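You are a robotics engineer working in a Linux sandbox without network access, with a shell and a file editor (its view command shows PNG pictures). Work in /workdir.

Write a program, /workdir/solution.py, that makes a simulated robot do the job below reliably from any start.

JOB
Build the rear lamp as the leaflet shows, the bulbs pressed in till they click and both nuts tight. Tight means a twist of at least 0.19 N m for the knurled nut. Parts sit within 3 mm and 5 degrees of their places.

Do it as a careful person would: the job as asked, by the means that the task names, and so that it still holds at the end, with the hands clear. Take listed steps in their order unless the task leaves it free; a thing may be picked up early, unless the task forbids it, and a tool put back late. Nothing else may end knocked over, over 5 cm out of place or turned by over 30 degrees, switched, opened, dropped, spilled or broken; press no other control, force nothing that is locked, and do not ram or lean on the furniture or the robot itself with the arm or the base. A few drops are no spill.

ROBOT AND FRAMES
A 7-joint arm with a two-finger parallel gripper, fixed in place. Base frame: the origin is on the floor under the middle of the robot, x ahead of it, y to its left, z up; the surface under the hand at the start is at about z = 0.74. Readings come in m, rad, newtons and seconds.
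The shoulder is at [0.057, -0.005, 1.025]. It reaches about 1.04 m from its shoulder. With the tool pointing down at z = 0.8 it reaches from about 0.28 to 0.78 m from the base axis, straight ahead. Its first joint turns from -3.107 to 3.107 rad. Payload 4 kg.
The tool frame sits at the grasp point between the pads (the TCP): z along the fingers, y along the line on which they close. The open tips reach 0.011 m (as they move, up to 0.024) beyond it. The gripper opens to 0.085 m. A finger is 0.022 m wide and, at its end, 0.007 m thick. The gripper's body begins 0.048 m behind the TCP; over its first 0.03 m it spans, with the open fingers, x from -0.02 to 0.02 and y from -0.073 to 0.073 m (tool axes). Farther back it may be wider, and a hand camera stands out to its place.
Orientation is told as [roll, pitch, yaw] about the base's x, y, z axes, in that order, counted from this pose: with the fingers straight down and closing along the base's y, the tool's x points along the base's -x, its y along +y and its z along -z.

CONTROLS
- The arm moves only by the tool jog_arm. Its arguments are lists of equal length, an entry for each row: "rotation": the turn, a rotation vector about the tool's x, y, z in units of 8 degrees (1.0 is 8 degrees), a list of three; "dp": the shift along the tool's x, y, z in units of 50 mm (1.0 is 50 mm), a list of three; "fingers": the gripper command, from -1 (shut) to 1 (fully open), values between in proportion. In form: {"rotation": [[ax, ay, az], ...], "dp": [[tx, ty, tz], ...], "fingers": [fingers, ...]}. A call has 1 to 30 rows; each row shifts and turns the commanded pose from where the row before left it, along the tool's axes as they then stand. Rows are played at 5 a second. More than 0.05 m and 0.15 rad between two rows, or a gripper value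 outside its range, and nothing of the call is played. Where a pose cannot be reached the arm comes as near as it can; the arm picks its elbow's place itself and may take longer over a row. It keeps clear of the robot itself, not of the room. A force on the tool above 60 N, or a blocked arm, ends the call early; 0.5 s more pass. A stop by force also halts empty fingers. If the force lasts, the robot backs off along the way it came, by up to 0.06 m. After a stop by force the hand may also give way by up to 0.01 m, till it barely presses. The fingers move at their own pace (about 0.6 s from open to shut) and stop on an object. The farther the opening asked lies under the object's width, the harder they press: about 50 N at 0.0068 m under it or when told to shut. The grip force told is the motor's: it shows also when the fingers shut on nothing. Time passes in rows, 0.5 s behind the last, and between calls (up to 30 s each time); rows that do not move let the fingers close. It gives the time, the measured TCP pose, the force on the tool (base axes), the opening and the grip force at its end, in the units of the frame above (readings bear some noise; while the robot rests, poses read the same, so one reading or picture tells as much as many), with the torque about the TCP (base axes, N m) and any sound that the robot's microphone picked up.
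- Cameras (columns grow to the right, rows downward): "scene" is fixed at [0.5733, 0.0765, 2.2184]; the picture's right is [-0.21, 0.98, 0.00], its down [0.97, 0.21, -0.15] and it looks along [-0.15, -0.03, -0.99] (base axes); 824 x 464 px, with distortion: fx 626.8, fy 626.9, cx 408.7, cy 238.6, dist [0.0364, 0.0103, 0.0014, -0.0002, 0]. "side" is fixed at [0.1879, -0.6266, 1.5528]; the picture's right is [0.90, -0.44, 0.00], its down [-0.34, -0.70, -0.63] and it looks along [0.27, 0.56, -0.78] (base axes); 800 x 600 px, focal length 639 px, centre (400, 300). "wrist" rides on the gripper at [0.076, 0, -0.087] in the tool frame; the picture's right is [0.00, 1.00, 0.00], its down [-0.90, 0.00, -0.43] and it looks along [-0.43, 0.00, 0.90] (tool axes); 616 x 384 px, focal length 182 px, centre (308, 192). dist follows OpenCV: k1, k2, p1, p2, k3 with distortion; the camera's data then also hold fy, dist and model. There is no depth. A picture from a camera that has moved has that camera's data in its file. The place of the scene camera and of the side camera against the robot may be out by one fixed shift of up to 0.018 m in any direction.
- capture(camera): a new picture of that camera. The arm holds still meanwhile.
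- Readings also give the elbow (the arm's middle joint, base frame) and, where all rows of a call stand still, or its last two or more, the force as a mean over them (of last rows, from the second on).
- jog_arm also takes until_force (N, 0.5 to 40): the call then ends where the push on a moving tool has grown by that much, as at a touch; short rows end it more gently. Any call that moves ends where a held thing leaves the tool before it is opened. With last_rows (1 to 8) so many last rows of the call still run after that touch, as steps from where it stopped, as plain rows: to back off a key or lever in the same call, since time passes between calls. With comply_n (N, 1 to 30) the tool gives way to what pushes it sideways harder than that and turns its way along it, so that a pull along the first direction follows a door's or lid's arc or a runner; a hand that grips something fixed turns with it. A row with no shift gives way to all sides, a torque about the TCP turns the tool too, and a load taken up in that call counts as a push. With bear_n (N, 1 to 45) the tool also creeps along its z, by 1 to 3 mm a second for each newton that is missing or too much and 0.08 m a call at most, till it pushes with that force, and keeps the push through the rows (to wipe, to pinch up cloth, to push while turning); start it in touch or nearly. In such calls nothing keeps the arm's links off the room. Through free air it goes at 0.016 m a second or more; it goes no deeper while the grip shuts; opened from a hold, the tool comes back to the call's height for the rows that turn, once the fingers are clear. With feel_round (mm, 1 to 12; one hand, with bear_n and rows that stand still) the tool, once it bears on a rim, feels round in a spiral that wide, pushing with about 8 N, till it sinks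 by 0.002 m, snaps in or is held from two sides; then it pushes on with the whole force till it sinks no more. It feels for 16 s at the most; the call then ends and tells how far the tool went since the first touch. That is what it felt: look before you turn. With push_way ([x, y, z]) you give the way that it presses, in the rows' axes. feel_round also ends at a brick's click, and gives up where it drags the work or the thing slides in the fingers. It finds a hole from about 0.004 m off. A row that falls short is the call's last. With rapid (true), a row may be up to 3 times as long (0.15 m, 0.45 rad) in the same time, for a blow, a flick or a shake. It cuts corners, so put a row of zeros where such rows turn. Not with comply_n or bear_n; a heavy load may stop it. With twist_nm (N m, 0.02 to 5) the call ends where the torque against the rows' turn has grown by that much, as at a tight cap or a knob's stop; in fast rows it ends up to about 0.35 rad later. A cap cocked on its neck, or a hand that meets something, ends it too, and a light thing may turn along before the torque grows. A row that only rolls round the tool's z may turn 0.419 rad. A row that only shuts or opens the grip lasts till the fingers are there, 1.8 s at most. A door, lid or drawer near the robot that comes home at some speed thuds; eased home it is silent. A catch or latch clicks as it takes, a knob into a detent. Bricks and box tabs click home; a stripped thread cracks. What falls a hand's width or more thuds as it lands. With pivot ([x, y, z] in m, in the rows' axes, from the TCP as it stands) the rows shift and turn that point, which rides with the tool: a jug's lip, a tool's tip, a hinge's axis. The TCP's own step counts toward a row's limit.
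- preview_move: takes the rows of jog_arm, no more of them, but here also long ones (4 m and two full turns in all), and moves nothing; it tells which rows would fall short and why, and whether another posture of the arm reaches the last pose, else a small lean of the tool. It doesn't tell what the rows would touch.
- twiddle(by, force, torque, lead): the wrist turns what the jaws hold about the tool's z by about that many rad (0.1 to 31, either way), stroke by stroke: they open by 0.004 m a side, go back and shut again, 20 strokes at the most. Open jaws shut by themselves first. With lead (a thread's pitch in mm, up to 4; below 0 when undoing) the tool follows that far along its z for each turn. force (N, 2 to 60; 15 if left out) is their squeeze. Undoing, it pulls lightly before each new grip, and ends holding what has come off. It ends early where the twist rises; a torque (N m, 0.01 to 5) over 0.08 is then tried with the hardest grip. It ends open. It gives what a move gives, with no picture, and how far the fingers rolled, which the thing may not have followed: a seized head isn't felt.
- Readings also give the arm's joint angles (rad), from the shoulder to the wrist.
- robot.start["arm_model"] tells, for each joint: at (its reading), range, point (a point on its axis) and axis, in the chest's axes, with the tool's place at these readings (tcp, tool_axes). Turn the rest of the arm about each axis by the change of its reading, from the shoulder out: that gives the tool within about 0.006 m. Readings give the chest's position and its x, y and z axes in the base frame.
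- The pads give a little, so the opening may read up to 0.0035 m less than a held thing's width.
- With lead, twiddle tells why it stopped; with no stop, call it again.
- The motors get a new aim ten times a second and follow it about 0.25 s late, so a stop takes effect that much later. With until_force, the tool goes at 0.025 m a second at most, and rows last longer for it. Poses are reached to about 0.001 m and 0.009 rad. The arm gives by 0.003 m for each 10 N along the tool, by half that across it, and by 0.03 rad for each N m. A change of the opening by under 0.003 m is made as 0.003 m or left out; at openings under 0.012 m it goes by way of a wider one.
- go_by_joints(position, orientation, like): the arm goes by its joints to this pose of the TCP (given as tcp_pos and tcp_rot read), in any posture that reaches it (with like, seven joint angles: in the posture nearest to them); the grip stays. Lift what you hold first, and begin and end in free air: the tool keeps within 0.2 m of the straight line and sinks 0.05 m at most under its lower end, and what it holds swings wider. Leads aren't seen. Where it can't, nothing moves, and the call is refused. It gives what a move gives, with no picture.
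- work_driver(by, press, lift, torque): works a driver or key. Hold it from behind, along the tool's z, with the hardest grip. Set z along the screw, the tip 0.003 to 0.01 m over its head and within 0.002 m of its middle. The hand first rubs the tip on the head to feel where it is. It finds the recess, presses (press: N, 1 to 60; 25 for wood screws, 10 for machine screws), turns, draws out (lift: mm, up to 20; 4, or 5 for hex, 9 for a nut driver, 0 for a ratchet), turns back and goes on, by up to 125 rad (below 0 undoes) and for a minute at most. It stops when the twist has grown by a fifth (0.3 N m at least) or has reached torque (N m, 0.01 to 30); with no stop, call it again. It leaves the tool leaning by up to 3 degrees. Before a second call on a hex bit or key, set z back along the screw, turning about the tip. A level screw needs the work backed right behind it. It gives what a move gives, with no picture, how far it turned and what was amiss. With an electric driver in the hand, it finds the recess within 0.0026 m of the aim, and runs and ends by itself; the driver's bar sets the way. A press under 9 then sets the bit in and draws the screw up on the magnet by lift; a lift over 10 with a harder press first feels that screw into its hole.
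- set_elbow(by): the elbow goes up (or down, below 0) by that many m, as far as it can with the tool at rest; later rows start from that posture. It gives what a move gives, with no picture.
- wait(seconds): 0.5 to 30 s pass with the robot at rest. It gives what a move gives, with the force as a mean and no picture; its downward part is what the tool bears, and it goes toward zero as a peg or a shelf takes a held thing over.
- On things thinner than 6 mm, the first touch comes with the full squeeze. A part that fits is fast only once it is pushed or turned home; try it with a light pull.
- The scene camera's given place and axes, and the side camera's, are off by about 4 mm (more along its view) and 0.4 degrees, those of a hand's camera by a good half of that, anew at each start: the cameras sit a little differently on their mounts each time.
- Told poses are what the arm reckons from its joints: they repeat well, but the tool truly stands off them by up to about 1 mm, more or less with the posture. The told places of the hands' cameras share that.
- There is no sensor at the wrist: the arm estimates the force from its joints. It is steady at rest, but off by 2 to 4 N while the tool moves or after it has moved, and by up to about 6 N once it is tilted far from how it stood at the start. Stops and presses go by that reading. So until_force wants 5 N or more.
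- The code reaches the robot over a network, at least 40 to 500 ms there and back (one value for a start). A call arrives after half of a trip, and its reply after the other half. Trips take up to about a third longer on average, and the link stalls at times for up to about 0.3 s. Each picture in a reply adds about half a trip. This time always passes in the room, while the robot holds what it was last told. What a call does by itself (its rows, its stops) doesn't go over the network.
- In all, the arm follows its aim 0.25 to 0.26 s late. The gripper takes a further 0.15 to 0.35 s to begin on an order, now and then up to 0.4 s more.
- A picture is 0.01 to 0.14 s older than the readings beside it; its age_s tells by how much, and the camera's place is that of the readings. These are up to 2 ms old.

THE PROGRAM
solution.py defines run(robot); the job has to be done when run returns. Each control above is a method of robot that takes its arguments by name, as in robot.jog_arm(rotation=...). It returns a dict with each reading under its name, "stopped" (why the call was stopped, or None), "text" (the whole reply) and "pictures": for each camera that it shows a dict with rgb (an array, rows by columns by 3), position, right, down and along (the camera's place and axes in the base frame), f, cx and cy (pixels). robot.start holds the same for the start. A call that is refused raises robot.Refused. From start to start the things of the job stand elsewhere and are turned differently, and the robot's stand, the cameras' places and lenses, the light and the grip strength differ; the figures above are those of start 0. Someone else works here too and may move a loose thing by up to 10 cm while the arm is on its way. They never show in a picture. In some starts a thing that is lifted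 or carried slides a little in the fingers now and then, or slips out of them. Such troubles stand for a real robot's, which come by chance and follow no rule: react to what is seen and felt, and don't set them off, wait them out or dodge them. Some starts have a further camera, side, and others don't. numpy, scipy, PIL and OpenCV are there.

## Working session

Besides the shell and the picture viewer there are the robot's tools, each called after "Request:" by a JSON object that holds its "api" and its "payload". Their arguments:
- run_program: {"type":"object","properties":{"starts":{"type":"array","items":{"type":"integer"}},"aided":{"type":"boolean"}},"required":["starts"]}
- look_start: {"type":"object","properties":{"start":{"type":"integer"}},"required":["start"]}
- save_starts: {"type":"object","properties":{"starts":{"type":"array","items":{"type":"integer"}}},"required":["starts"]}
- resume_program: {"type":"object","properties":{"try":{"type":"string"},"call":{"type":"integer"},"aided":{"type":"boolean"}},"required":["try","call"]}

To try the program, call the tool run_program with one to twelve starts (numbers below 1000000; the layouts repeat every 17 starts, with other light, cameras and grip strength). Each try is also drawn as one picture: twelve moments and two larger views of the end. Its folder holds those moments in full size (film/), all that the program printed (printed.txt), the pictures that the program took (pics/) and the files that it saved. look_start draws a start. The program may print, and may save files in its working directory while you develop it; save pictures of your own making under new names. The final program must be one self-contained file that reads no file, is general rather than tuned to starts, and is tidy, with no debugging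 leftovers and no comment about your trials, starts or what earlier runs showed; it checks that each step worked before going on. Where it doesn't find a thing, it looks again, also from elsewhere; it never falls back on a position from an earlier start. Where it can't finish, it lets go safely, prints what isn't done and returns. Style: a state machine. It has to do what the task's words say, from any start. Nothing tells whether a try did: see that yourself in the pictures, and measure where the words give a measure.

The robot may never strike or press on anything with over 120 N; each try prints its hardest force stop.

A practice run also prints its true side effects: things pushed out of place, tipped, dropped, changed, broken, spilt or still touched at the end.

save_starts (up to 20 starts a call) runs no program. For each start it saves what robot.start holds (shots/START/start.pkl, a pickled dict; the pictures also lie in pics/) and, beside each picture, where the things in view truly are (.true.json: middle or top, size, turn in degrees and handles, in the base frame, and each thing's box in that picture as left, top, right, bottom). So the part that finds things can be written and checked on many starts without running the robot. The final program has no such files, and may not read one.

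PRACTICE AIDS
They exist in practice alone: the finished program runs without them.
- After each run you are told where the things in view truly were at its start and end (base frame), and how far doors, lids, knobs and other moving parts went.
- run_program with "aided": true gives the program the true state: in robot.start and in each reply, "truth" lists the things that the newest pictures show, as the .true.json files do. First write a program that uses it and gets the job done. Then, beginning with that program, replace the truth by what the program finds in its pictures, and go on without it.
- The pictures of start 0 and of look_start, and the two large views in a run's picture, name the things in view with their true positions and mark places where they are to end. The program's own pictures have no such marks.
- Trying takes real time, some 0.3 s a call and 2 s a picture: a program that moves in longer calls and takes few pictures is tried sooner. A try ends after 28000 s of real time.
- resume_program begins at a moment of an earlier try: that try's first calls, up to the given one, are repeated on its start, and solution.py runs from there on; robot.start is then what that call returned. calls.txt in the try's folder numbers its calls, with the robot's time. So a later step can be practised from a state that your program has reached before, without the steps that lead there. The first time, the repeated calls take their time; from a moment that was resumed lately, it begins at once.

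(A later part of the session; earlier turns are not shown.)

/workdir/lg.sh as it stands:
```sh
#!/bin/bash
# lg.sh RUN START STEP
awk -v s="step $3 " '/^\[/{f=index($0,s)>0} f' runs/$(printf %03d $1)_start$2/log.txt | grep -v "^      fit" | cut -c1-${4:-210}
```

Request:
{"api": "run_program", "payload": {"starts": [85,86,87,88,89,90,91,92,93,94,95,96], "aided": true}}

```text
start 85: the program ran to its end; ended at 1421 s after 662 calls; force stops 0; side effects: none; picture: runs/031_start85/film.png
truly, at the start (base frame, m): lamp gasket middle [0.5, 0.255, 0.756], turned -2.0 degrees; lamp reflector middle [0.499, 0.361, 0.762], turned 9.0 degrees; amber lens middle [0.347, -0.193, 0.756], turned 124.0 degrees; red lens middle [0.375, -0.397, 0.756], turned 115.0 degrees; white lens middle [0.578, -0.36, 0.756], turned -82.0 degrees; lamp bezel middle [0.503, 0.481, 0.757], turned 1.0 degrees; lamp bulb middle [0.613, 0.122, 0.749], turned -168.0 degrees; lamp bulb middle [0.313, -0.045, 0.749], turned 82.0 degrees; lamp bulb middle [0.412, -0.112, 0.749], turned 144.0 degrees; knurled nut middle [0.616, -0.14, 0.748], turned -62.0 degrees; knurled nut middle [0.594, -0.25, 0.748], turned -117.0 degrees
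truly, at the end (base frame, m): lamp gasket middle [0.489, 0.049, 0.774], turned -90.0 degrees; lamp reflector middle [0.489, 0.049, 0.784], turned 90.0 degrees; amber lens middle [0.49, 0.112, 0.802], turned -82.0 degrees; red lens middle [0.49, 0.049, 0.802], turned 30.0 degrees; white lens middle [0.489, -0.013, 0.802], turned -168.0 degrees; lamp bezel middle [0.491, 0.05, 0.792], turned 90.0 degrees; knurled nut middle [0.49, -0.075, 0.803], turned 154.0 degrees; knurled nut middle [0.49, 0.175, 0.803], turned 63.0 degrees
DROP; !the part left the fingers@2/160; unseen@3; slid@3; slid@7; DROP; !the part left the fingers@10/568; the lamp is built@11/662

start 86: the program ran to its end; ended at 1319 s after 644 calls; force stops 0; side effects: none; picture: runs/031_start86/film.png
truly, at the start (base frame, m): lamp gasket middle [0.283, 0.537, 0.756], turned 45.0 degrees; lamp reflector middle [0.262, 0.614, 0.762], turned -131.0 degrees; amber lens middle [0.572, 0.486, 0.756], turned 129.0 degrees; red lens middle [0.813, 0.231, 0.756], turned 56.0 degrees; white lens middle [0.504, 0.535, 0.756], turned -2.0 degrees; lamp bezel middle [0.133, 0.673, 0.757], turned 43.0 degrees; lamp bulb middle [0.554, 0.177, 0.749], turned 78.0 degrees; lamp bulb middle [0.655, 0.343, 0.749], turned 10.0 degrees; lamp bulb middle [0.838, 0.391, 0.749], turned -71.0 degrees; knurled nut middle [0.637, 0.266, 0.748], turned -32.0 degrees; knurled nut middle [0.41, 0.252, 0.748], turned -33.0 degrees
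truly, at the end (base frame, m): lamp gasket middle [0.452, 0.382, 0.774], turned -45.0 degrees; lamp reflector middle [0.452, 0.381, 0.784], turned 135.0 degrees; amber lens middle [0.408, 0.426, 0.802], turned -97.0 degrees; red lens middle [0.452, 0.381, 0.802], turned 125.0 degrees; white lens middle [0.496, 0.338, 0.802], turned -48.0 degrees; lamp bezel middle [0.452, 0.382, 0.792], turned -45.0 degrees; knurled nut middle [0.364, 0.47, 0.803], turned 132.0 degrees; knurled nut middle [0.541, 0.294, 0.803], turned 148.0 degrees
DROP; !the part left the fingers@6/364; slid@6; DROP; !the part left the fingers@10/554; the lamp is built@11/644

start 87: the program ran to its end; ended at 1665 s after 734 calls; force stops 0; side effects: none; picture: runs/031_start87/film.png
truly, at the start (base frame, m): lamp gasket middle [0.311, 0.617, 0.756], turned 47.0 degrees; lamp reflector middle [0.219, 0.672, 0.762], turned 45.0 degrees; amber lens middle [0.755, 0.345, 0.756], turned -59.0 degrees; red lens middle [0.629, 0.49, 0.756], turned -91.0 degrees; white lens middle [0.322, 0.418, 0.756], turned 150.0 degrees; lamp bezel middle [0.144, 0.74, 0.757], turned 36.0 degrees; lamp bulb middle [0.46, 0.209, 0.749], turned 90.0 degrees; lamp bulb middle [0.577, 0.212, 0.749], turned 168.0 degrees; lamp bulb middle [0.435, 0.333, 0.749], turned -132.0 degrees; knurled nut middle [0.561, 0.136, 0.748], turned 143.0 degrees; knurled nut middle [0.635, 0.154, 0.748], turned 165.0 degrees
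truly, at the end (base frame, m): lamp gasket middle [0.451, 0.453, 0.774], turned -45.0 degrees; lamp reflector middle [0.452, 0.454, 0.784], turned 135.0 degrees; amber lens middle [0.408, 0.498, 0.802], turned 77.0 degrees; red lens middle [0.452, 0.454, 0.802], turned 13.0 degrees; white lens middle [0.496, 0.41, 0.802], turned 105.0 degrees; lamp bezel middle [0.452, 0.454, 0.792], turned -45.0 degrees; knurled nut middle [0.541, 0.364, 0.803], turned 160.0 degrees; knurled nut middle [0.364, 0.541, 0.803], turned 82.0 degrees
!the bulb is no longer where it was@3/208; slid@3; unseen@4; slid@4; unseen@4; unseen@4; DROP; !the part left the fingers@8/498; slid@8; DROP; !the part left the fingers@9/567; the lamp is built@11/734

start 88: the program ran to its end; ended at 1659 s after 669 calls; force stops 0; side effects: none; picture: runs/031_start88/film.png
truly, at the start (base frame, m): lamp gasket middle [0.256, 0.565, 0.756], turned 38.0 degrees; lamp reflector middle [0.184, 0.636, 0.762], turned 45.0 degrees; amber lens middle [0.454, 0.555, 0.756], turned -44.0 degrees; red lens middle [0.587, 0.309, 0.756], turned -80.0 degrees; white lens middle [0.689, 0.39, 0.756], turned 139.0 degrees; lamp bezel middle [0.117, 0.685, 0.757], turned 46.0 degrees; lamp bulb middle [0.434, 0.262, 0.749], turned -131.0 degrees; lamp bulb middle [0.491, 0.499, 0.749], turned -130.0 degrees; lamp bulb middle [0.431, 0.171, 0.749], turned 175.0 degrees; knurled nut middle [0.539, 0.152, 0.748], turned 81.0 degrees; knurled nut middle [0.52, 0.203, 0.748], turned -32.0 degrees
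truly, at the end (base frame, m): lamp gasket middle [0.417, 0.417, 0.774], turned 135.0 degrees; lamp reflector middle [0.417, 0.417, 0.784], turned -45.0 degrees; amber lens middle [0.374, 0.461, 0.802], turned -90.0 degrees; red lens middle [0.417, 0.417, 0.802], turned 104.0 degrees; white lens middle [0.461, 0.373, 0.802], turned 60.0 degrees; lamp bezel middle [0.418, 0.417, 0.792], turned 135.0 degrees; knurled nut middle [0.329, 0.506, 0.804], turned -54.0 degrees; knurled nut middle [0.505, 0.329, 0.803], turned -18.0 degrees
slid@1; slid@2; slid@3; DROP; !the part left the fingers@6/350; slid@7; !the nut is no longer where it was@9/472; DROP; !the part left the fingers@10/549; the lamp is built@11/669

start 89: the program ran to its end; ended at 2582 s after 1181 calls; force stops 0; side effects: none; picture: runs/031_start89/film.png
truly, at the start (base frame, m): lamp gasket middle [0.243, 0.484, 0.756], turned 52.0 degrees; lamp reflector middle [0.035, 0.672, 0.748], turned 44.0 degrees; amber lens middle [0.621, -0.02, 0.756], turned -141.0 degrees; red lens middle [0.845, 0.223, 0.756], turned 174.0 degrees; white lens middle [0.384, 0.138, 0.756], turned -79.0 degrees; lamp bezel middle [0.164, 0.552, 0.757], turned 42.0 degrees; lamp bulb middle [0.733, 0.17, 0.749], turned 155.0 degrees; lamp bulb middle [0.605, 0.279, 0.749], turned 147.0 degrees; lamp bulb middle [0.579, 0.452, 0.749], turned 111.0 degrees; knurled nut middle [0.291, 0.326, 0.748], turned 143.0 degrees; knurled nut middle [0.494, -0.027, 0.748], turned -165.0 degrees
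truly, at the end (base frame, m): lamp gasket middle [0.416, 0.347, 0.774], turned -45.0 degrees; lamp reflector middle [0.417, 0.348, 0.784], turned 135.0 degrees; amber lens middle [0.373, 0.391, 0.802], turned -67.0 degrees; red lens middle [0.417, 0.347, 0.802], turned 101.0 degrees; white lens middle [0.461, 0.303, 0.802], turned -164.0 degrees; lamp bezel middle [0.418, 0.347, 0.792], turned -45.0 degrees; knurled nut middle [0.329, 0.435, 0.803], turned 93.0 degrees; knurled nut middle [0.505, 0.258, 0.803], turned -148.0 degrees
DROP; !the part left the fingers@7/363; DROP; !the part left the fingers@9/457; unseen@10; slid@10; unseen@10; unseen@10; unseen@10; unseen@10; unseen@10; unseen@10; unseen@10; unseen@10; !the nut does not go on from this hold@10/653; !the nut is not in sight@10/787; !the nut is not in sight@10/916; !the nut is not in sight@10/1043; !the nut is no longer where it was@10/1059; slid@10; the lamp is built@11/1181

start 90: the program ran to its end; ended at 946 s after 528 calls; force stops 0; side effects: none; picture: runs/031_start90/film.png
truly, at the start (base frame, m): lamp gasket middle [0.234, 0.634, 0.756], turned 42.0 degrees; lamp reflector middle [0.184, 0.707, 0.762], turned 45.0 degrees; amber lens middle [0.435, 0.261, 0.756], turned -30.0 degrees; red lens middle [0.823, 0.328, 0.756], turned -78.0 degrees; white lens middle [0.441, 0.604, 0.756], turned -10.0 degrees; lamp bezel middle [0.105, 0.808, 0.756], turned 50.0 degrees; lamp bulb middle [0.496, 0.293, 0.749], turned 8.0 degrees; lamp bulb middle [0.631, 0.449, 0.749], turned -133.0 degrees; lamp bulb middle [0.581, 0.188, 0.749], turned -15.0 degrees; knurled nut middle [0.535, 0.525, 0.748], turned -27.0 degrees; knurled nut middle [0.685, 0.284, 0.748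], turned -33.0 degrees
truly, at the end (base frame, m): lamp gasket middle [0.416, 0.488, 0.774], turned 135.0 degrees; lamp reflector middle [0.416, 0.488, 0.784], turned 135.0 degrees; amber lens middle [0.373, 0.531, 0.802], turned -76.0 degrees; red lens middle [0.416, 0.488, 0.802], turned 27.0 degrees; white lens middle [0.46, 0.444, 0.802], turned 95.0 degrees; lamp bezel middle [0.105, 0.808, 0.756], turned 50.0 degrees; knurled nut middle [0.535, 0.525, 0.748], turned -27.0 degrees; knurled nut middle [0.685, 0.284, 0.748], turned -33.0 degrees
DROP; !the part left the fingers@3/177; !a pose could not be reached@7/412; slid@7; !a pose could not be reached@8/455; !a pose could not be reached@8/460; !a pose could not be reached@8/465; !a pose could not be reached@8/470; !a pose could not be reached@8/475; !a pose could not be reached@8/480; !a pose could not be reached@8/485; !a pose could not be reached@8/490; !a pose could not be reached@8/495; !a pose could not be reached@8/500; !a pose could not be reached@8/505; !a pose could not be reached@8/510; !a pose could not be reached@8/515; !a pose could not be reached@8/520; !a pose could not be reached@8/525; not done: fit the bezel, fit the nut, fit the nut, tighten t@8/528

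start 91: the program ran to its end; ended at 2754 s after 1314 calls; force stops 0; side effects: none; picture: runs/031_start91/film.png
truly, at the start (base frame, m): lamp gasket middle [0.294, 0.543, 0.756], turned 46.0 degrees; lamp reflector middle [0.219, 0.601, 0.762], turned 45.0 degrees; amber lens middle [0.622, 0.4, 0.756], turned 106.0 degrees; red lens middle [0.821, 0.366, 0.756], turned 4.0 degrees; white lens middle [0.52, 0.473, 0.756], turned 8.0 degrees; lamp bezel middle [0.178, 0.704, 0.755], turned 47.0 degrees; lamp bulb middle [0.67, 0.197, 0.749], turned -107.0 degrees; lamp bulb middle [0.617, 0.03, 0.749], turned -139.0 degrees; lamp bulb middle [0.327, 0.252, 0.749], turned 113.0 degrees; knurled nut middle [0.304, 0.348, 0.748], turned -96.0 degrees; knurled nut middle [0.578, 0.099, 0.748], turned 87.0 degrees
truly, at the end (base frame, m): lamp gasket middle [0.452, 0.383, 0.774], turned -45.0 degrees; lamp reflector middle [0.452, 0.383, 0.784], turned -45.0 degrees; amber lens middle [0.408, 0.427, 0.802], turned 60.0 degrees; red lens middle [0.452, 0.383, 0.802], turned -72.0 degrees; white lens middle [0.496, 0.339, 0.802], turned -34.0 degrees; lamp bezel middle [0.453, 0.383, 0.792], turned -45.0 degrees; knurled nut middle [0.541, 0.294, 0.803], turned -27.0 degrees; knurled nut middle [0.364, 0.47, 0.803], turned -108.0 degrees
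DROP; !the part left the fingers@1/89; slid@1; slid@4; SLIP(take); !the part left the fingers@10/582; !the nut is not in sight@10/741; !the nut is not in sight@10/904; DROP; !the part left the fingers@10/926; !something is in the way at the nut@10/949; SLIP(lay_down); !the part left the fingers@10/974; SLIP(take); !the part left the fingers@10/1002; !the fingers did not close on the nut@10/1026; !the fingers did not close on the nut@10/1048; !the nut does not go on from this hold@10/1182; !the nut is no longer where it was@10/1202; the lamp is built@11/1314

start 92: the program ran to its end; ended at 1496 s after 667 calls; force stops 0; side effects: none; picture: runs/031_start92/film.png
truly, at the start (base frame, m): lamp gasket middle [0.199, 0.599, 0.756], turned 46.0 degrees; lamp reflector middle [0.148, 0.672, 0.762], turned 45.0 degrees; amber lens middle [0.497, 0.505, 0.756], turned 78.0 degrees; red lens middle [0.493, 0.157, 0.756], turned -4.0 degrees; white lens middle [0.683, 0.289, 0.756], turned 79.0 degrees; lamp bezel middle [0.078, 0.723, 0.757], turned 47.0 degrees; lamp bulb middle [0.713, 0.153, 0.749], turned -100.0 degrees; lamp bulb middle [0.571, 0.124, 0.749], turned -19.0 degrees; lamp bulb middle [0.256, 0.342, 0.749], turned -37.0 degrees; knurled nut middle [0.541, 0.426, 0.748], turned 103.0 degrees; knurled nut middle [0.468, 0.251, 0.748], turned 81.0 degrees
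truly, at the end (base frame, m): lamp gasket middle [0.382, 0.451, 0.774], turned -45.0 degrees; lamp reflector middle [0.382, 0.452, 0.784], turned 135.0 degrees; amber lens middle [0.338, 0.496, 0.802], turned 35.0 degrees; red lens middle [0.383, 0.452, 0.802], turned -109.0 degrees; white lens middle [0.426, 0.409, 0.802], turned 154.0 degrees; lamp bezel middle [0.383, 0.453, 0.792], turned 135.0 degrees; knurled nut middle [0.293, 0.541, 0.803], turned -1.0 degrees; knurled nut middle [0.47, 0.364, 0.803], turned 147.0 degrees
slid@1; DROP; !the part left the fingers@5/329; slid@8; DROP; !the part left the fingers@10/550; the lamp is built@11/667

start 93: the program ran to its end; ended at 1783 s after 667 calls; force stops 0; side effects: none; picture: runs/031_start93/film.png
truly, at the start (base frame, m): lamp gasket middle [0.512, 0.571, 0.756], turned 2.0 degrees; lamp reflector middle [0.53, 0.67, 0.762], turned 0.0 degrees; amber lens middle [0.602, 0.016, 0.756], turned -5.0 degrees; red lens middle [0.672, 0.299, 0.756], turned -134.0 degrees; white lens middle [0.446, 0.157, 0.756], turned 82.0 degrees; lamp bezel middle [0.52, 0.801, 0.755], turned 1.0 degrees; lamp bulb middle [0.762, -0.073, 0.749], turned 29.0 degrees; lamp bulb middle [0.617, -0.167, 0.749], turned 94.0 degrees; lamp bulb middle [0.446, 0.325, 0.749], turned -15.0 degrees; knurled nut middle [0.399, 0.424, 0.748], turned 30.0 degrees; knurled nut middle [0.66, 0.069, 0.748], turned -87.0 degrees
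truly, at the end (base frame, m): lamp gasket middle [0.539, 0.35, 0.774], turned 90.0 degrees; lamp reflector middle [0.54, 0.35, 0.784], turned 90.0 degrees; amber lens middle [0.54, 0.412, 0.802], turned -81.0 degrees; red lens middle [0.54, 0.35, 0.802], turned 77.0 degrees; white lens middle [0.54, 0.288, 0.802], turned 22.0 degrees; lamp bezel middle [0.54, 0.351, 0.792], turned 90.0 degrees; knurled nut middle [0.54, 0.225, 0.803], turned 138.0 degrees; knurled nut middle [0.54, 0.475, 0.803], turned -27.0 degrees
slid@0; slid@1; slid@3; !the amber lens is no longer where it was@5/269; DROP; !the part left the fingers@5/298; slid@7; !the bezel is no longer where it was@8/427; slid@8; slid@8; DROP; !the part left the fingers@10/558; the lamp is built@11/667

start 94: the program ran to its end; ended at 1586 s after 734 calls; force stops 0; side effects: none; picture: runs/031_start94/film.png
truly, at the start (base frame, m): lamp gasket middle [0.565, 0.164, 0.755], turned -13.0 degrees; lamp reflector middle [0.48, 0.27, 0.762], turned 0.0 degrees; amber lens middle [0.557, -0.437, 0.756], turned 45.0 degrees; red lens middle [0.573, -0.256, 0.756], turned 145.0 degrees; white lens middle [0.406, -0.466, 0.756], turned 104.0 degrees; lamp bezel middle [0.498, 0.367, 0.757], turned 8.0 degrees; lamp bulb middle [0.353, -0.173, 0.749], turned -24.0 degrees; lamp bulb middle [0.6, -0.104, 0.749], turned -2.0 degrees; lamp bulb middle [0.4, -0.151, 0.749], turned -3.0 degrees; knurled nut middle [0.393, -0.226, 0.748], turned -42.0 degrees; knurled nut middle [0.361, -0.305, 0.748], turned 138.0 degrees; leaflet middle [0.833, -0.138, 0.873], turned -85.0 degrees
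truly, at the end (base frame, m): lamp gasket middle [0.491, -0.051, 0.774], turned -90.0 degrees; lamp reflector middle [0.491, -0.049, 0.784], turned -90.0 degrees; amber lens middle [0.491, 0.012, 0.802], turned -45.0 degrees; red lens middle [0.491, -0.05, 0.802], turned 29.0 degrees; white lens middle [0.491, -0.112, 0.802], turned -167.0 degrees; lamp bezel middle [0.491, -0.051, 0.792], turned -90.0 degrees; knurled nut middle [0.49, -0.175, 0.803], turned 176.0 degrees; knurled nut middle [0.49, 0.075, 0.803], turned 137.0 degrees
DROP; !the part left the fingers@0/49; !the gasket is no longer where it was@0/62; slid@0; slid@1; slid@3; slid@4; slid@8; DROP; !the part left the fingers@10/627; the lamp is built@11/734

start 95: the program ran to its end; ended at 1428 s after 819 calls; force stops 0; side effects: none; picture: runs/031_start95/film.png
truly, at the start (base frame, m): lamp gasket middle [0.528, 0.566, 0.756], turned 8.0 degrees; lamp reflector middle [0.53, 0.67, 0.762], turned 0.0 degrees; amber lens middle [0.732, 0.091, 0.756], turned -68.0 degrees; red lens middle [0.5, -0.071, 0.756], turned 21.0 degrees; white lens middle [0.65, 0.168, 0.756], turned -82.0 degrees; lamp bezel middle [0.555, 0.782, 0.757], turned -5.0 degrees; lamp bulb middle [0.475, 0.225, 0.752], turned -166.0 degrees; lamp bulb middle [0.4, 0.057, 0.749], turned -5.0 degrees; lamp bulb middle [0.688, 0.368, 0.749], turned 166.0 degrees; knurled nut middle [0.44, 0.18, 0.748], turned -160.0 degrees; knurled nut middle [0.366, 0.266, 0.748], turned 3.0 degrees
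truly, at the end (base frame, m): lamp gasket middle [0.54, 0.349, 0.774], turned 90.0 degrees; lamp reflector middle [0.541, 0.35, 0.784], turned 90.0 degrees; amber lens middle [0.54, 0.412, 0.802], turned 140.0 degrees; red lens middle [0.541, 0.35, 0.802], turned -11.0 degrees; white lens middle [0.54, 0.288, 0.802], turned 127.0 degrees; lamp bezel middle [0.54, 0.35, 0.792], turned 90.0 degrees; knurled nut middle [0.54, 0.475, 0.804], turned -42.0 degrees; knurled nut middle [0.42, 0.227, 0.753], turned -11.0 degrees
d@1; !the bulb is no longer where it was@2/121; slid@2; slid@3; DROP; !the part left the fingers@4/336; slid@6; slid@7; DROP; !the part left the fingers@9/588; !the fingers did not close on the nut@10/701; !no way to take the nut@10/724; !no way to take the nut@10/731; !no way to take the nut@10/738; !no way to take the nut@10/745; !no way to take the nut@10/752; !no way to take the nut@10/760; !no way to take the nut@10/767; !no way to take the nut@10/774; !no way to take the nut@10/781; !no way to take the nut@10/788; !no way to take the nut@10/795; !no way to take the nut@10/802; !no way to take the nut@10/809; !no way to take the nut@10/816; not done: fit the nut, tighten the nuts@10/819

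start 96: the program ran to its end; ended at 1616 s after 772 calls; force stops 0; side effects: none; picture: runs/031_start96/film.png
truly, at the start (base frame, m): lamp gasket middle [0.212, 0.527, 0.756], turned 46.0 degrees; lamp reflector middle [0.148, 0.601, 0.762], turned 45.0 degrees; amber lens middle [0.477, 0.441, 0.756], turned 96.0 degrees; red lens middle [0.503, 0.057, 0.756], turned -76.0 degrees; white lens middle [0.256, 0.316, 0.756], turned -56.0 degrees; lamp bezel middle [0.047, 0.663, 0.757], turned 56.0 degrees; lamp bulb middle [0.352, 0.191, 0.749], turned -101.0 degrees; lamp bulb middle [0.551, 0.355, 0.749], turned -29.0 degrees; lamp bulb middle [0.656, 0.291, 0.749], turned -144.0 degrees; knurled nut middle [0.418, 0.172, 0.748], turned 13.0 degrees; knurled nut middle [0.609, 0.042, 0.748], turned 122.0 degrees
truly, at the end (base frame, m): lamp gasket middle [0.381, 0.382, 0.774], turned -45.0 degrees; lamp reflector middle [0.382, 0.383, 0.784], turned 135.0 degrees; amber lens middle [0.338, 0.427, 0.802], turned -126.0 degrees; red lens middle [0.382, 0.383, 0.802], turned 171.0 degrees; white lens middle [0.426, 0.339, 0.802], turned 157.0 degrees; lamp bezel middle [0.382, 0.383, 0.792], turned -45.0 degrees; knurled nut middle [0.47, 0.293, 0.803], turned -77.0 degrees; knurled nut middle [0.293, 0.47, 0.803], turned -84.0 degrees
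SLIP(take); !the part left the fingers@0/46; slid@0; slid@1; SLIP(bring); !the part left the fingers@4/320; slid@4; SLIP(bring); !the part left the fingers@7/486; DROP; !the part left the fingers@9/588; the lamp is built@11/772
```

```bash
cd /workdir; ./lg.sh 31 90 7 | head -40; ./lg.sh 31 90 8 | head -30; sed -n 440,462p runs/031_start90/calls.txt | cut -c1-260
```

```text
[find] step 7 call 407 shot 88 t=710 p=[0.422 0.482 0.876] q=[ 0.3  1.1 -1.1  1.2  0.6  1.2  1.2]
>> trouble: a pose could not be reached
[recover] step 7 call 412 shot 90 t=719 p=[-0.077  0.382  1.121] q=[-0.1  0.2 -2.2  1.8  0.2  0.9 -0.2]
[find] step 7 call 413 shot 90 t=721 p=[-0.077  0.382  1.165] q=[-0.1  0.2 -2.2  1.7  0.2  1.1 -0.2]
    found white lens [0.4406 0.6033 0.7536] tilt 0.00 [([0.441, 0.604, 0.756], 0)] cpu 1.3
[plan] step 7 call 425 shot 94 t=745 p=[0.488 0.512 0.864] q=[ 0.9  1.  -0.   0.8  0.   1.4  0.1]
    grasp 64 cost 0.40 risk 0.00 ease 1.00 pitch 0.20 w 0.046/0.070 rest None plates 0 cpu 0.3
[take] step 7 call 425 shot 94 t=745 p=[0.488 0.512 0.864] q=[ 0.9  1.  -0.   0.8  0.   1.4  0.1]
[bring] step 7 call 435 shot 96 t=760 p=[0.439 0.602 0.804] q=[ 1.1  1.1  0.1  0.9 -0.   1.  -0.5]
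      held [-0.8 -0.  17.2] now [-0.5  0.   3.7] 0.1 SLID TRUE [1.7 0.8 0.8] 0
    lined up [-62.1   0.1  23.5 -36.1 -14.8  23.4]
[insert] step 7 call 444 shot 97 t=775 p=[0.463 0.441 0.832] q=[ 0.5  0.9 -0.5  1.2  0.2  1.1  1.5]
      height 23.5 (enough 18.0)
      height 11.9 (enough 18.0)
[check] step 7 call 448 shot 97 t=783 p=[0.462 0.442 0.881] q=[ 0.5  0.9 -0.5  1.1  0.2  1.2  1.5]
    seen [0.4 0.6 2.7] 0.013 end_step
    true [[-60.9, 0.3, 30.2, 0]]
[find] step 8 call 450 shot 98 t=784 p=[0.462 0.441 0.88 ] q=[ 0.5  0.9 -0.5  1.1  0.2  1.2  1.5]
>> trouble: a pose could not be reached
[recover] step 8 call 455 shot 100 t=800 p=[-0.076  0.381  1.121] q=[-0.   0.2 -2.1  1.8  0.3  0.9 -0.2]
[find] step 8 call 456 shot 100 t=801 p=[-0.077  0.381  1.164] q=[-0.   0.2 -2.2  1.7  0.3  1.1 -0.2]
>> trouble: a pose could not be reached
[recover] step 8 call 460 shot 102 t=810 p=[-0.076  0.38   1.113] q=[-0.   0.2 -2.1  1.9  0.3  0.9 -0.2]
[find] step 8 call 461 shot 102 t=812 p=[-0.077  0.38   1.163] q=[-0.   0.2 -2.2  1.7  0.3  1.1 -0.2]
>> trouble: a pose could not be reached
[recover] step 8 call 465 shot 104 t=821 p=[-0.076  0.38   1.114] q=[-0.   0.2 -2.1  1.8  0.3  0.9 -0.2]
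[find] step 8 call 466 shot 104 t=822 p=[-0.077  0.38   1.164] q=[-0.   0.2 -2.2  1.7  0.3  1.1 -0.2]
>> trouble: a pose could not be reached
[recover] step 8 call 470 shot 106 t=831 p=[-0.076  0.38   1.114] q=[-0.   0.2 -2.1  1.8  0.3  0.9 -0.2]
[find] step 8 call 471 shot 106 t=833 p=[-0.076  0.38   1.164] q=[-0.   0.2 -2.2  1.7  0.3  1.1 -0.2]
>> trouble: a pose could not be reached
[recover] step 8 call 475 shot 108 t=842 p=[-0.076  0.38   1.114] q=[-0.1  0.2 -2.1  1.8  0.3  0.9 -0.2]
[find] step 8 call 476 shot 108 t=843 p=[-0.076  0.38   1.164] q=[-0.   0.2 -2.2  1.7  0.3  1.1 -0.2]
>> trouble: a pose could not be reached
[recover] step 8 call 480 shot 110 t=852 p=[-0.076  0.379  1.113] q=[-0.   0.2 -2.1  1.9  0.3  0.9 -0.2]
[find] step 8 call 481 shot 110 t=853 p=[-0.076  0.38   1.164] q=[-0.   0.2 -2.2  1.7  0.3  1.1 -0.2]
>> trouble: a pose could not be reached
[recover] step 8 call 485 shot 112 t=862 p=[-0.075  0.38   1.114] q=[-0.1  0.2 -2.1  1.9  0.3  0.9 -0.2]
[find] step 8 call 486 shot 112 t=863 p=[-0.076  0.38   1.164] q=[-0.1  0.2 -2.2  1.7  0.3  1.1 -0.2]
>> trouble: a pose could not be reached
[recover] step 8 call 490 shot 114 t=872 p=[-0.076  0.379  1.113] q=[-0.1  0.2 -2.2  1.9  0.2  0.9 -0.2]
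[find] step 8 call 491 shot 114 t=873 p=[-0.076  0.38   1.164] q=[-0.1  0.2 -2.2  1.7  0.2  1.1 -0.2]
>> trouble: a pose could not be reached
[recover] step 8 call 495 shot 116 t=882 p=[-0.075  0.379  1.114] q=[-0.2  0.2 -2.2  1.9  0.2  0.9 -0.1]
[find] step 8 call 496 shot 116 t=884 p=[-0.076  0.379  1.164] q=[-0.2  0.2 -2.2  1.7  0.2  1.1 -0.1]
>> trouble: a pose could not be reached
[recover] step 8 call 500 shot 118 t=892 p=[-0.075  0.379  1.114] q=[-0.2  0.2 -2.2  1.9  0.2  0.9 -0.1]
440 770.6 s jog_arm
441 771.8 s jog_arm
442 773.0 s jog_arm
443 774.2 s jog_arm
444 775.4 s jog_arm
445 778.1 s jog_arm
446 779.7 s jog_arm
447 781.1 s jog_arm
448 782.6 s jog_arm
449 783.8 s jog_arm
450 784.0 s capture
451 785.7 s jog_arm
452 786.0 s capture
453 786.4 s capture
454 798.9 s jog_arm
455 799.9 s jog_arm
456 801.3 s jog_arm
457 801.5 s capture
458 802.0 s capture
459 809.5 s jog_arm
460 810.5 s jog_arm
461 812.0 s jog_arm
462 812.3 s capture
```

```bash
cd /workdir && ./lg.sh 31 95 10 | head -50; grep -h "gauge -\?[0-9]" runs/031_*/log.txt | cut -c1-150
```

```text
[find] step 10 call 649 shot 150 t=1154 p=[0.54  0.473 0.866] q=[ 0.7  1.1 -0.1  0.7  0.1  1.4 -0. ]
      fallen near [0.327  0.2317 0.754 ] -> [0.3215 0.2339 0.7496] [-0.0284 -0.0268 -0.9992] [] cpu 2.8
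    found nut [0.3215 0.2339 0.7496] tilt 3.10 [] cpu 5.7
[plan] step 10 call 664 shot 157 t=1173 p=[0.37  0.149 0.875] q=[0.5 0.5 0.  1.8 0.1 1.1 0.2]
    grasp 8 cost 2.00 risk 4.63 ease 0.03 pitch 1.00 w 0.026/0.044 rest [0.4195 0.2213 0.7534] plates 0 cpu 0.5
[take] step 10 call 666 shot 159 t=1173 p=[0.37  0.149 0.875] q=[0.5 0.5 0.  1.8 0.1 1.1 0.2]
[lay_down] step 10 call 677 shot 161 t=1194 p=[0.337 0.232 0.796] q=[ 0.1  1.3 -0.8  1.3  0.2  1.6  2.4]
      #680 jog_arm t=1208 p=[0.4192, 0.2115, 0.7687] F=[0.6, 2.2, 0.8] T=[-0.21, 0.42, 0.05] w=0.0260/16 stop='touch' heard=None 
[find] step 10 call 682 shot 161 t=1210 p=[0.419 0.211 0.829] q=[ 0.3  0.6  0.2  2.1 -1.1  0.7 -0.7]
      fallen near [0.4195 0.2213 0.7534] -> None None [([0.54, 0.475, 0.804], 0), ([0.421, 0.23, 0.753], 90)] cpu 2.9
    found nut [0.4226 0.225  0.7477] tilt 0.00 [([0.54, 0.475, 0.804], 0), ([0.421, 0.23, 0.753], 90)] cpu 3.3
[plan] step 10 call 689 shot 163 t=1221 p=[0.419 0.115 0.864] q=[ 0.4  0.4  0.1  2.  -0.1  0.7  0.3]
    grasp 99 cost 0.00 risk 0.00 ease 0.78 pitch 0.00 w 0.026/0.044 rest None plates 0 cpu 0.5
[take] step 10 call 689 shot 163 t=1221 p=[0.419 0.115 0.864] q=[ 0.4  0.4  0.1  2.  -0.1  0.7  0.3]
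>> trouble: the fingers did not close on the nut
[recover] step 10 call 701 shot 165 t=1241 p=[0.423 0.226 0.77 ] q=[ 0.3  0.7 -0.4  1.9  0.4  0.6  1.7]
[find] step 10 call 702 shot 165 t=1242 p=[0.423 0.226 0.821] q=[ 0.3  0.6 -0.4  1.9  0.4  0.7  1.7]
      fallen near [0.4226 0.225  0.74  ] -> None None [([0.54, 0.475, 0.804], 0), ([0.42, 0.227, 0.753], 90)] cpu 2.9
      fallen near [ 0.9795 -0.1328  0.754 ] -> [ 0.976 -0.131  0.754] [-0.342   0.9397  0.    ] [([0.54, 0.475, 0.804], 0), ([0.42, 0.227, 0.753], 90)] cpu 3.1
    found nut [ 0.976 -0.131  0.754] tilt 1.57 [([0.54, 0.475, 0.804], 0), ([0.42, 0.227, 0.753], 90)] cpu 9.9
[plan] step 10 call 724 shot 174 t=1280 p=[ 0.894 -0.211  0.828] q=[-0.3  1.2 -0.1  0.7 -0.   0.7  0.2]
>> trouble: no way to take the nut
[recover] step 10 call 724 shot 174 t=1280 p=[ 0.894 -0.211  0.828] q=[-0.3  1.2 -0.1  0.7 -0.   0.7  0.2]
[find] step 10 call 725 shot 174 t=1285 p=[ 0.893 -0.211  0.878] q=[-0.3  1.1 -0.1  0.7 -0.   0.8  0.2]
      fallen near [ 0.9786 -0.1383  0.754 ] -> [ 0.9724 -0.1321  0.753 ] [0. 1. 0.] [([0.54, 0.475, 0.804], 0), ([0.42, 0.227, 0.753], 90)] cpu 3.0
    found nut [ 0.9724 -0.1321  0.753 ] tilt 1.57 [([0.54, 0.475, 0.804], 0), ([0.42, 0.227, 0.753], 90)] cpu 3.5
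[plan] step 10 call 731 shot 176 t=1291 p=[ 0.919 -0.038  0.828] q=[ 0.   1.2  0.1  0.7  0.   0.7 -0.2]
>> trouble: no way to take the nut
[recover] step 10 call 731 shot 176 t=1291 p=[ 0.919 -0.038  0.828] q=[ 0.   1.2  0.1  0.7  0.   0.7 -0.2]
[find] step 10 call 732 shot 176 t=1295 p=[ 0.918 -0.038  0.878] q=[ 0.   1.1  0.1  0.7  0.   0.8 -0.1]
      fallen near [ 0.9724 -0.1398  0.753 ] -> [ 0.9758 -0.1305  0.754 ] [-0.342   0.9397  0.    ] [([0.54, 0.475, 0.804], 0), ([0.42, 0.227, 0.753], 90)] cpu 3.1
    found nut [ 0.9758 -0.1305  0.754 ] tilt 1.57 [([0.54, 0.475, 0.804], 0), ([0.42, 0.227, 0.753], 90)] cpu 3.7
[plan] step 10 call 738 shot 178 t=1302 p=[ 0.886 -0.217  0.828] q=[-0.3  1.2 -0.1  0.8 -0.   0.6  0.2]
>> trouble: no way to take the nut
[recover] step 10 call 738 shot 178 t=1302 p=[ 0.886 -0.217  0.828] q=[-0.3  1.2 -0.1  0.8 -0.   0.6  0.2]
[find] step 10 call 739 shot 178 t=1306 p=[ 0.886 -0.216  0.879] q=[-0.3  1.1 -0.1  0.7 -0.   0.7  0.2]
      fallen near [ 0.9784 -0.1377  0.754 ] -> [ 0.9753 -0.1313  0.754 ] [-0.342   0.9397  0.    ] [([0.54, 0.475, 0.804], 0), ([0.42, 0.227, 0.753], 90)] cpu 2.8
    found nut [ 0.9753 -0.1313  0.754 ] tilt 1.57 [([0.54, 0.475, 0.804], 0), ([0.42, 0.227, 0.753], 90)] cpu 3.4
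[plan] step 10 call 745 shot 180 t=1312 p=[ 0.892 -0.215  0.829] q=[-0.3  1.2 -0.1  0.7 -0.   0.6  0.2]
>> trouble: no way to take the nut
[recover] step 10 call 745 shot 180 t=1312 p=[ 0.892 -0.215  0.829] q=[-0.3  1.2 -0.1  0.7 -0.   0.6  0.2]
[find] step 10 call 746 shot 180 t=1316 p=[ 0.891 -0.215  0.879] q=[-0.3  1.1 -0.1  0.7 -0.   0.7  0.1]
      fallen near [ 0.978  -0.1385  0.754 ] -> [ 0.976  -0.1308  0.754 ] [-0.342   0.9397  0.    ] [([0.54, 0.475, 0.804], 0), ([0.42, 0.227, 0.753], 90)] cpu 3.1
    found nut [ 0.976  -0.1308  0.754 ] tilt 1.57 [([0.54, 0.475, 0.804], 0), ([0.42, 0.227, 0.753], 90)] cpu 3.7
[plan] step 10 call 752 shot 182 t=1323 p=[ 0.891 -0.216  0.829] q=[-0.3  1.2 -0.1  0.7 -0.   0.6  0.2]
>> trouble: no way to take the nut
[recover] step 10 call 752 shot 182 t=1323 p=[ 0.891 -0.216  0.829] q=[-0.3  1.2 -0.1  0.7 -0.   0.6  0.2]
[find] step 10 call 753 shot 182 t=1327 p=[ 0.892 -0.216  0.879] q=[-0.3  1.1 -0.1  0.7 -0.   0.8  0.1]
      fallen near [ 0.9786 -0.138   0.754 ] -> [ 0.9763 -0.1309  0.754 ] [-0.342   0.9397  0.    ] [([0.54, 0.475, 0.804], 0), ([0.42, 0.227, 0.753], 90)] cpu 3.0
    found nut [ 0.9763 -0.1309  0.754 ] tilt 1.57 [([0.54, 0.475, 0.804], 0), ([0.42, 0.227, 0.753], 90)] cpu 3.7
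    gauge 5.5 true [([-315.4, -126.1, -55.4], 0), ([0.0, -1.2, 5.6], 0)]
    gauge 0.9 true [([-315.4, -126.1, -55.4], 0), ([0.0, -1.2, 1.6], 0)]
    gauge 5.4 true [([0.0, -0.4, 5.6], 0), ([250.0, -1.2, 1.6], 0)]
    gauge 0.8 true [([0.0, -0.4, 1.6], 0), ([250.0, -1.2, 1.6], 0)]
    gauge 5.7 true [([-0.3, -0.7, 5.7], 0), ([-187.3, 120.5, -55.3], 0)]
    gauge 0.6 true [([-0.3, -0.7, 0.7], 0), ([-187.3, 120.5, -55.3], 0)]
    gauge 5.7 true [([249.7, -0.7, 0.7], 0), ([0.1, -2.0, 5.7], 0)]
    gauge 0.6 true [([249.7, -0.7, 0.7], 0), ([0.1, -2.0, 0.7], 0)]
    gauge 6.1 true [([-426.2, 148.4, -55.3], 0), ([-1.0, 0.2, 5.7], 0)]
    gauge 1.0 true [([-426.2, 148.4, -55.3], 0), ([-1.0, 0.2, 0.7], 0)]
    gauge 6.1 true [([-1.3, 0.9, 5.7], 0), ([249.0, 0.2, 0.7], 0)]
    gauge 0.7 true [([-1.3, 0.9, 0.7], 0), ([249.0, 0.2, 0.7], 0)]
    gauge 5.3 true [([-0.8, -0.4, 5.7], 0), ([-257.6, 83.5, -55.3], 0)]
    gauge 0.8 true [([-0.8, -0.4, 1.7], 0), ([-257.6, 83.5, -55.3], 0)]
    gauge 5.1 true [([249.2, -0.4, 1.7], 0), ([-0.4, 0.1, 5.7], 0)]
    gauge 0.9 true [([249.2, -0.4, 1.7], 0), ([-0.4, 0.1, 1.7], 0)]
    gauge 5.1 true [([-0.2, -0.3, 5.8], 0), ([-424.7, 119.0, -50.2], 90)]
    gauge 0.7 true [([-0.2, -0.3, 1.8], 0), ([-424.7, 119.0, -50.2], 90)]
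    gauge 5.1 true [([249.8, -0.3, 1.8], 0), ([0.2, -0.1, 5.8], 0)]
    gauge 0.5 true [([249.8, -0.3, 1.8], 0), ([0.2, -0.1, 1.8], 0)]
    gauge 5.5 true [([-44.8, 129.2, -55.2], 0), ([-1.0, 0.4, 5.8], 0)]
    gauge 0.9 true [([-44.8, 129.2, -55.2], 0), ([-1.0, 0.4, 1.8], 0)]
    gauge 5.6 true [([-0.6, -0.2, 5.8], 0), ([249.0, 0.4, 1.8], 0)]
    gauge 0.7 true [([-0.6, -0.2, 0.8], 0), ([249.0, 0.4, 1.8], 0)]
    gauge 6.2 true [([0.9, 0.2, 5.9], 0), ([-328.1, 80.7, -55.1], 0)]
    gauge 0.8 true [([0.9, 0.2, 0.9], 0), ([-328.1, 80.7, -55.1], 0)]
    gauge 6.0 true [([250.9, 0.2, 0.9], 0), ([0.6, -0.4, 5.9], 0)]
    gauge 0.7 true [([250.9, 0.2, 0.9], 0), ([0.6, -0.4, 0.9], 0)]
    gauge 5.6 true [([-51.3, 140.3, -55.4], 0), ([-0.1, -0.6, 5.6], 0)]
    gauge 0.9 true [([-51.3, 140.3, -55.4], 0), ([-0.1, -0.6, 0.6], 0)]
    gauge 5.6 true [([-0.1, -0.9, 5.6], 0), ([249.9, -0.6, 0.6], 0)]
    gauge 0.6 true [([-0.1, -0.9, 0.6], 0), ([249.9, -0.6, 0.6], 0)]
    gauge 5.7 true [([-301.0, 98.6, -55.2], 0), ([0.1, 1.8, 5.8], 0)]
    gauge 1.1 true [([-301.0, 98.6, -55.2], 0), ([0.1, 1.8, 0.8], 0)]
    gauge 5.8 true [([0.1, 1.6, 5.8], 0), ([250.1, 1.8, 0.8], 0)]
    gauge 0.8 true [([0.1, 1.6, 0.8], 0), ([250.1, 1.8, 0.8], 0)]
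    gauge 6.0 true []
    gauge 0.5 true []
    gauge 6.3 true [([-298.8, 122.2, -55.5], 0), ([0.7, 0.8, 5.5], 0)]
    gauge 0.6 true [([-298.8, 122.2, -55.5], 0), ([0.7, 0.8, 0.5], 0)]
    gauge 6.3 true [([0.4, 0.1, 5.5], 0), ([250.7, 0.8, 0.5], 0)]
    gauge 0.4 true [([0.4, 0.1, 0.5], 0), ([250.7, 0.8, 0.5], 0)]
```

```bash
cd /workdir && ./lg.sh 31 89 10 170 | grep -v "None None \[(\[0.329, 0.435, 0.80.\], 0)\]" | head -70
```

```text
[find] step 10 call 541 shot 121 t=1071 p=[0.329 0.434 0.866] q=[ 0.9  0.7 -0.2  1.5  0.2  1.  -0.1]
      fallen near [0.5504 0.0538 0.754 ] -> None None [([0.329, 0.435, 0.805], 0), ([0.544, 0.05, 0.753], 90)] cpu 3.0
    found nut [0.5426 0.0475 0.7477] tilt 0.00 [([0.329, 0.435, 0.805], 0), ([0.544, 0.05, 0.753], 90)] cpu 4.7
[plan] step 10 call 551 shot 125 t=1086 p=[ 0.505 -0.041  0.863] q=[-0.1  0.5  0.   1.8 -0.   0.8  0.2]
    grasp 18 cost 0.00 risk 0.00 ease 1.00 pitch 0.00 w 0.026/0.044 rest None plates 0 cpu 0.5
[take] step 10 call 551 shot 125 t=1086 p=[ 0.505 -0.041  0.863] q=[-0.1  0.5  0.   1.8 -0.   0.8  0.2]
[bring] step 10 call 561 shot 127 t=1109 p=[0.541 0.049 0.8  ] q=[ 0.5  0.8  0.6  1.7 -0.6  0.8 -1.7]
      held [ 0.1 -0.  21.7] now None None  TRUE [-0.2 -1.3 -4.7] 90
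    lined up [-125.4    0.    38.6  -99.3   14.9   38.6]
[insert] step 10 call 566 shot 128 t=1120 p=[0.505 0.258 0.84 ] q=[ 0.4  0.7 -0.1  1.5  0.1  0.9  0.2]
      height 38.6 (enough 32.0)
      #567 jog_arm t=1122 p=[0.5054, 0.2578, 0.8377] F=[0.1, -2.1, 0.9] T=[0.43, -0.04, 0.01] w=0.0275/18 stop='touch' heard=None 
      height 36.0 (enough 32.0)
[bring] step 10 call 568 shot 128 t=1124 p=[0.506 0.257 0.84 ] q=[ 0.4  0.7 -0.1  1.5  0.1  0.9  0.2]
      held [ 0.1 -0.  21.7] now [-0.   0.  -1.2] 0.3 SLID TRUE [-1.  -1.4 -4.7] 90
    lined up [-124.8    0.5   38.7  -98.8   15.4   38.6]
[insert] step 10 call 577 shot 129 t=1135 p=[0.504 0.257 0.839] q=[ 0.4  0.7 -0.1  1.6  0.1  0.9  0.2]
      height 38.7 (enough 32.0)
      #578 jog_arm t=1137 p=[0.5045, 0.2574, 0.8376] F=[0.0, -2.1, 2.7] T=[0.29, -0.01, 0.04] w=0.0275/18 stop='touch' heard=None 
      height 37.1 (enough 32.0)
[bring] step 10 call 579 shot 129 t=1138 p=[0.505 0.257 0.839] q=[ 0.4  0.7 -0.1  1.6  0.1  0.9  0.2]
      held [ 0.1 -0.  21.7] now [-0.   0.  -1.4] 0.5  TRUE [-0.8 -1.1 -5. ] 90
    lined up [-125.9   -1.2   39.   -95.9   -1.4   38.9]
[insert] step 10 call 585 shot 130 t=1146 p=[0.506 0.258 0.839] q=[ 0.5  0.7 -0.   1.6  0.   0.9 -0.3]
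      height 39.0 (enough 32.0)
      #586 jog_arm t=1149 p=[0.5064, 0.2581, 0.8371] F=[0.5, -1.7, 0.7] T=[0.44, 0.07, 0.09] w=0.0275/17 stop='touch' heard=None 
      height 36.8 (enough 32.0)
[bring] step 10 call 587 shot 130 t=1150 p=[0.506 0.258 0.84 ] q=[ 0.5  0.7 -0.   1.6  0.   0.9 -0.3]
      held [ 0.1 -0.  21.7] now None None  TRUE [-1.4 -1.1 -4.8] 90
    lined up [-124.9    1.5   39.3  -94.9    1.4   39.4]
[insert] step 10 call 596 shot 131 t=1161 p=[0.504 0.257 0.84 ] q=[ 0.5  0.7 -0.   1.6  0.   0.9 -0.3]
      height 39.3 (enough 32.0)
      #597 jog_arm t=1164 p=[0.5042, 0.2567, 0.837] F=[0.8, -4.1, 3.2] T=[0.64, 0.04, 0.05] w=0.0275/17 stop='touch' heard=None 
      height 36.7 (enough 32.0)
[bring] step 10 call 598 shot 131 t=1165 p=[0.503 0.257 0.839] q=[ 0.5  0.7 -0.   1.6  0.   0.9 -0.3]
      held [ 0.1 -0.  21.7] now None None  TRUE [-0.9 -1.9 -5.2] 90
    lined up [-126.3   -1.7   38.6  -96.3   -1.7   38.6]
[insert] step 10 call 604 shot 132 t=1172 p=[0.507 0.258 0.839] q=[ 0.5  0.7 -0.   1.5  0.   0.9 -0.3]
      height 38.6 (enough 32.0)
      #605 jog_arm t=1175 p=[0.5074, 0.2581, 0.8368] F=[-0.3, -0.7, 2.4] T=[0.21, -0.09, -0.01] w=0.0275/16 stop='touch' heard=None 
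      height 36.5 (enough 32.0)
[bring] step 10 call 606 shot 132 t=1176 p=[0.506 0.258 0.839] q=[ 0.5  0.7 -0.   1.5  0.   0.9 -0.3]
      held [ 0.1 -0.  21.7] now None None  TRUE [-1.5 -1.1 -5.1] 90
    lined up [-124.5   -0.1   38.8  -94.5   -0.2   38.8]
[insert] step 10 call 611 shot 133 t=1182 p=[0.505 0.258 0.839] q=[ 0.5  0.7 -0.   1.6  0.   0.9 -0.3]
      height 38.8 (enough 32.0)
      #612 jog_arm t=1184 p=[0.5046, 0.2575, 0.8366] F=[0.9, -2.1, 0.8] T=[0.38, -0.16, 0.0] w=0.0275/16 stop='touch' heard=None 
      height 36.3 (enough 32.0)
[bring] step 10 call 613 shot 133 t=1186 p=[0.505 0.259 0.839] q=[ 0.5  0.7 -0.   1.6  0.   0.9 -0.3]
      held [ 0.1 -0.  21.7] now None None  TRUE [-1.5 -1.6 -5.5] 90
    lined up [-126.1    0.1   38.9  -96.1    0.    38.9]
[insert] step 10 call 618 shot 134 t=1192 p=[0.506 0.257 0.839] q=[ 0.5  0.7 -0.   1.6  0.   0.9 -0.3]
      height 38.9 (enough 32.0)
      #619 jog_arm t=1194 p=[0.5061, 0.2575, 0.8366] F=[0.4, -2.3, 1.5] T=[0.47, 0.03, 0.02] w=0.0275/17 stop='touch' heard=None 
      height 36.3 (enough 32.0)
[bring] step 10 call 620 shot 134 t=1195 p=[0.506 0.257 0.839] q=[ 0.5  0.7 -0.   1.6  0.   0.9 -0.3]
      held [ 0.1 -0.  21.7] now None None  TRUE [-1.6 -1.2 -5.4] 90
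    lined up [-125.2   -0.7   39.   -95.2   -0.8   39. ]
[insert] step 10 call 625 shot 135 t=1202 p=[0.506 0.258 0.839] q=[ 0.5  0.7 -0.   1.5  0.   0.9 -0.3]
      height 39.0 (enough 32.0)
      #626 jog_arm t=1204 p=[0.5056, 0.2582, 0.8365] F=[0.2, -2.5, 2.5] T=[0.48, -0.02, -0.07] w=0.0275/17 stop='touch' heard=None 
      height 36.2 (enough 32.0)
[bring] step 10 call 627 shot 135 t=1205 p=[0.506 0.258 0.839] q=[ 0.5  0.7 -0.   1.5  0.   0.9 -0.3]
      held [ 0.1 -0.  21.7] now None None  TRUE [-0.8 -1.1 -5.7] 90
    lined up [-125.5    0.3   39.   -95.5    0.2   39. ]
[insert] step 10 call 632 shot 136 t=1211 p=[0.505 0.257 0.839] q=[ 0.5  0.7 -0.   1.6  0.   0.9 -0.3]
      height 39.0 (enough 32.0)
      #633 jog_arm t=1214 p=[0.5051, 0.2573, 0.8364] F=[1.2, -2.4, 2.3] T=[0.46, 0.06, -0.03] w=0.0275/16 stop='touch' heard=None 
      height 36.1 (enough 32.0)
[bring] step 10 call 634 shot 136 t=1215 p=[0.506 0.258 0.84 ] q=[ 0.5  0.7 -0.   1.6  0.   0.9 -0.3]
```

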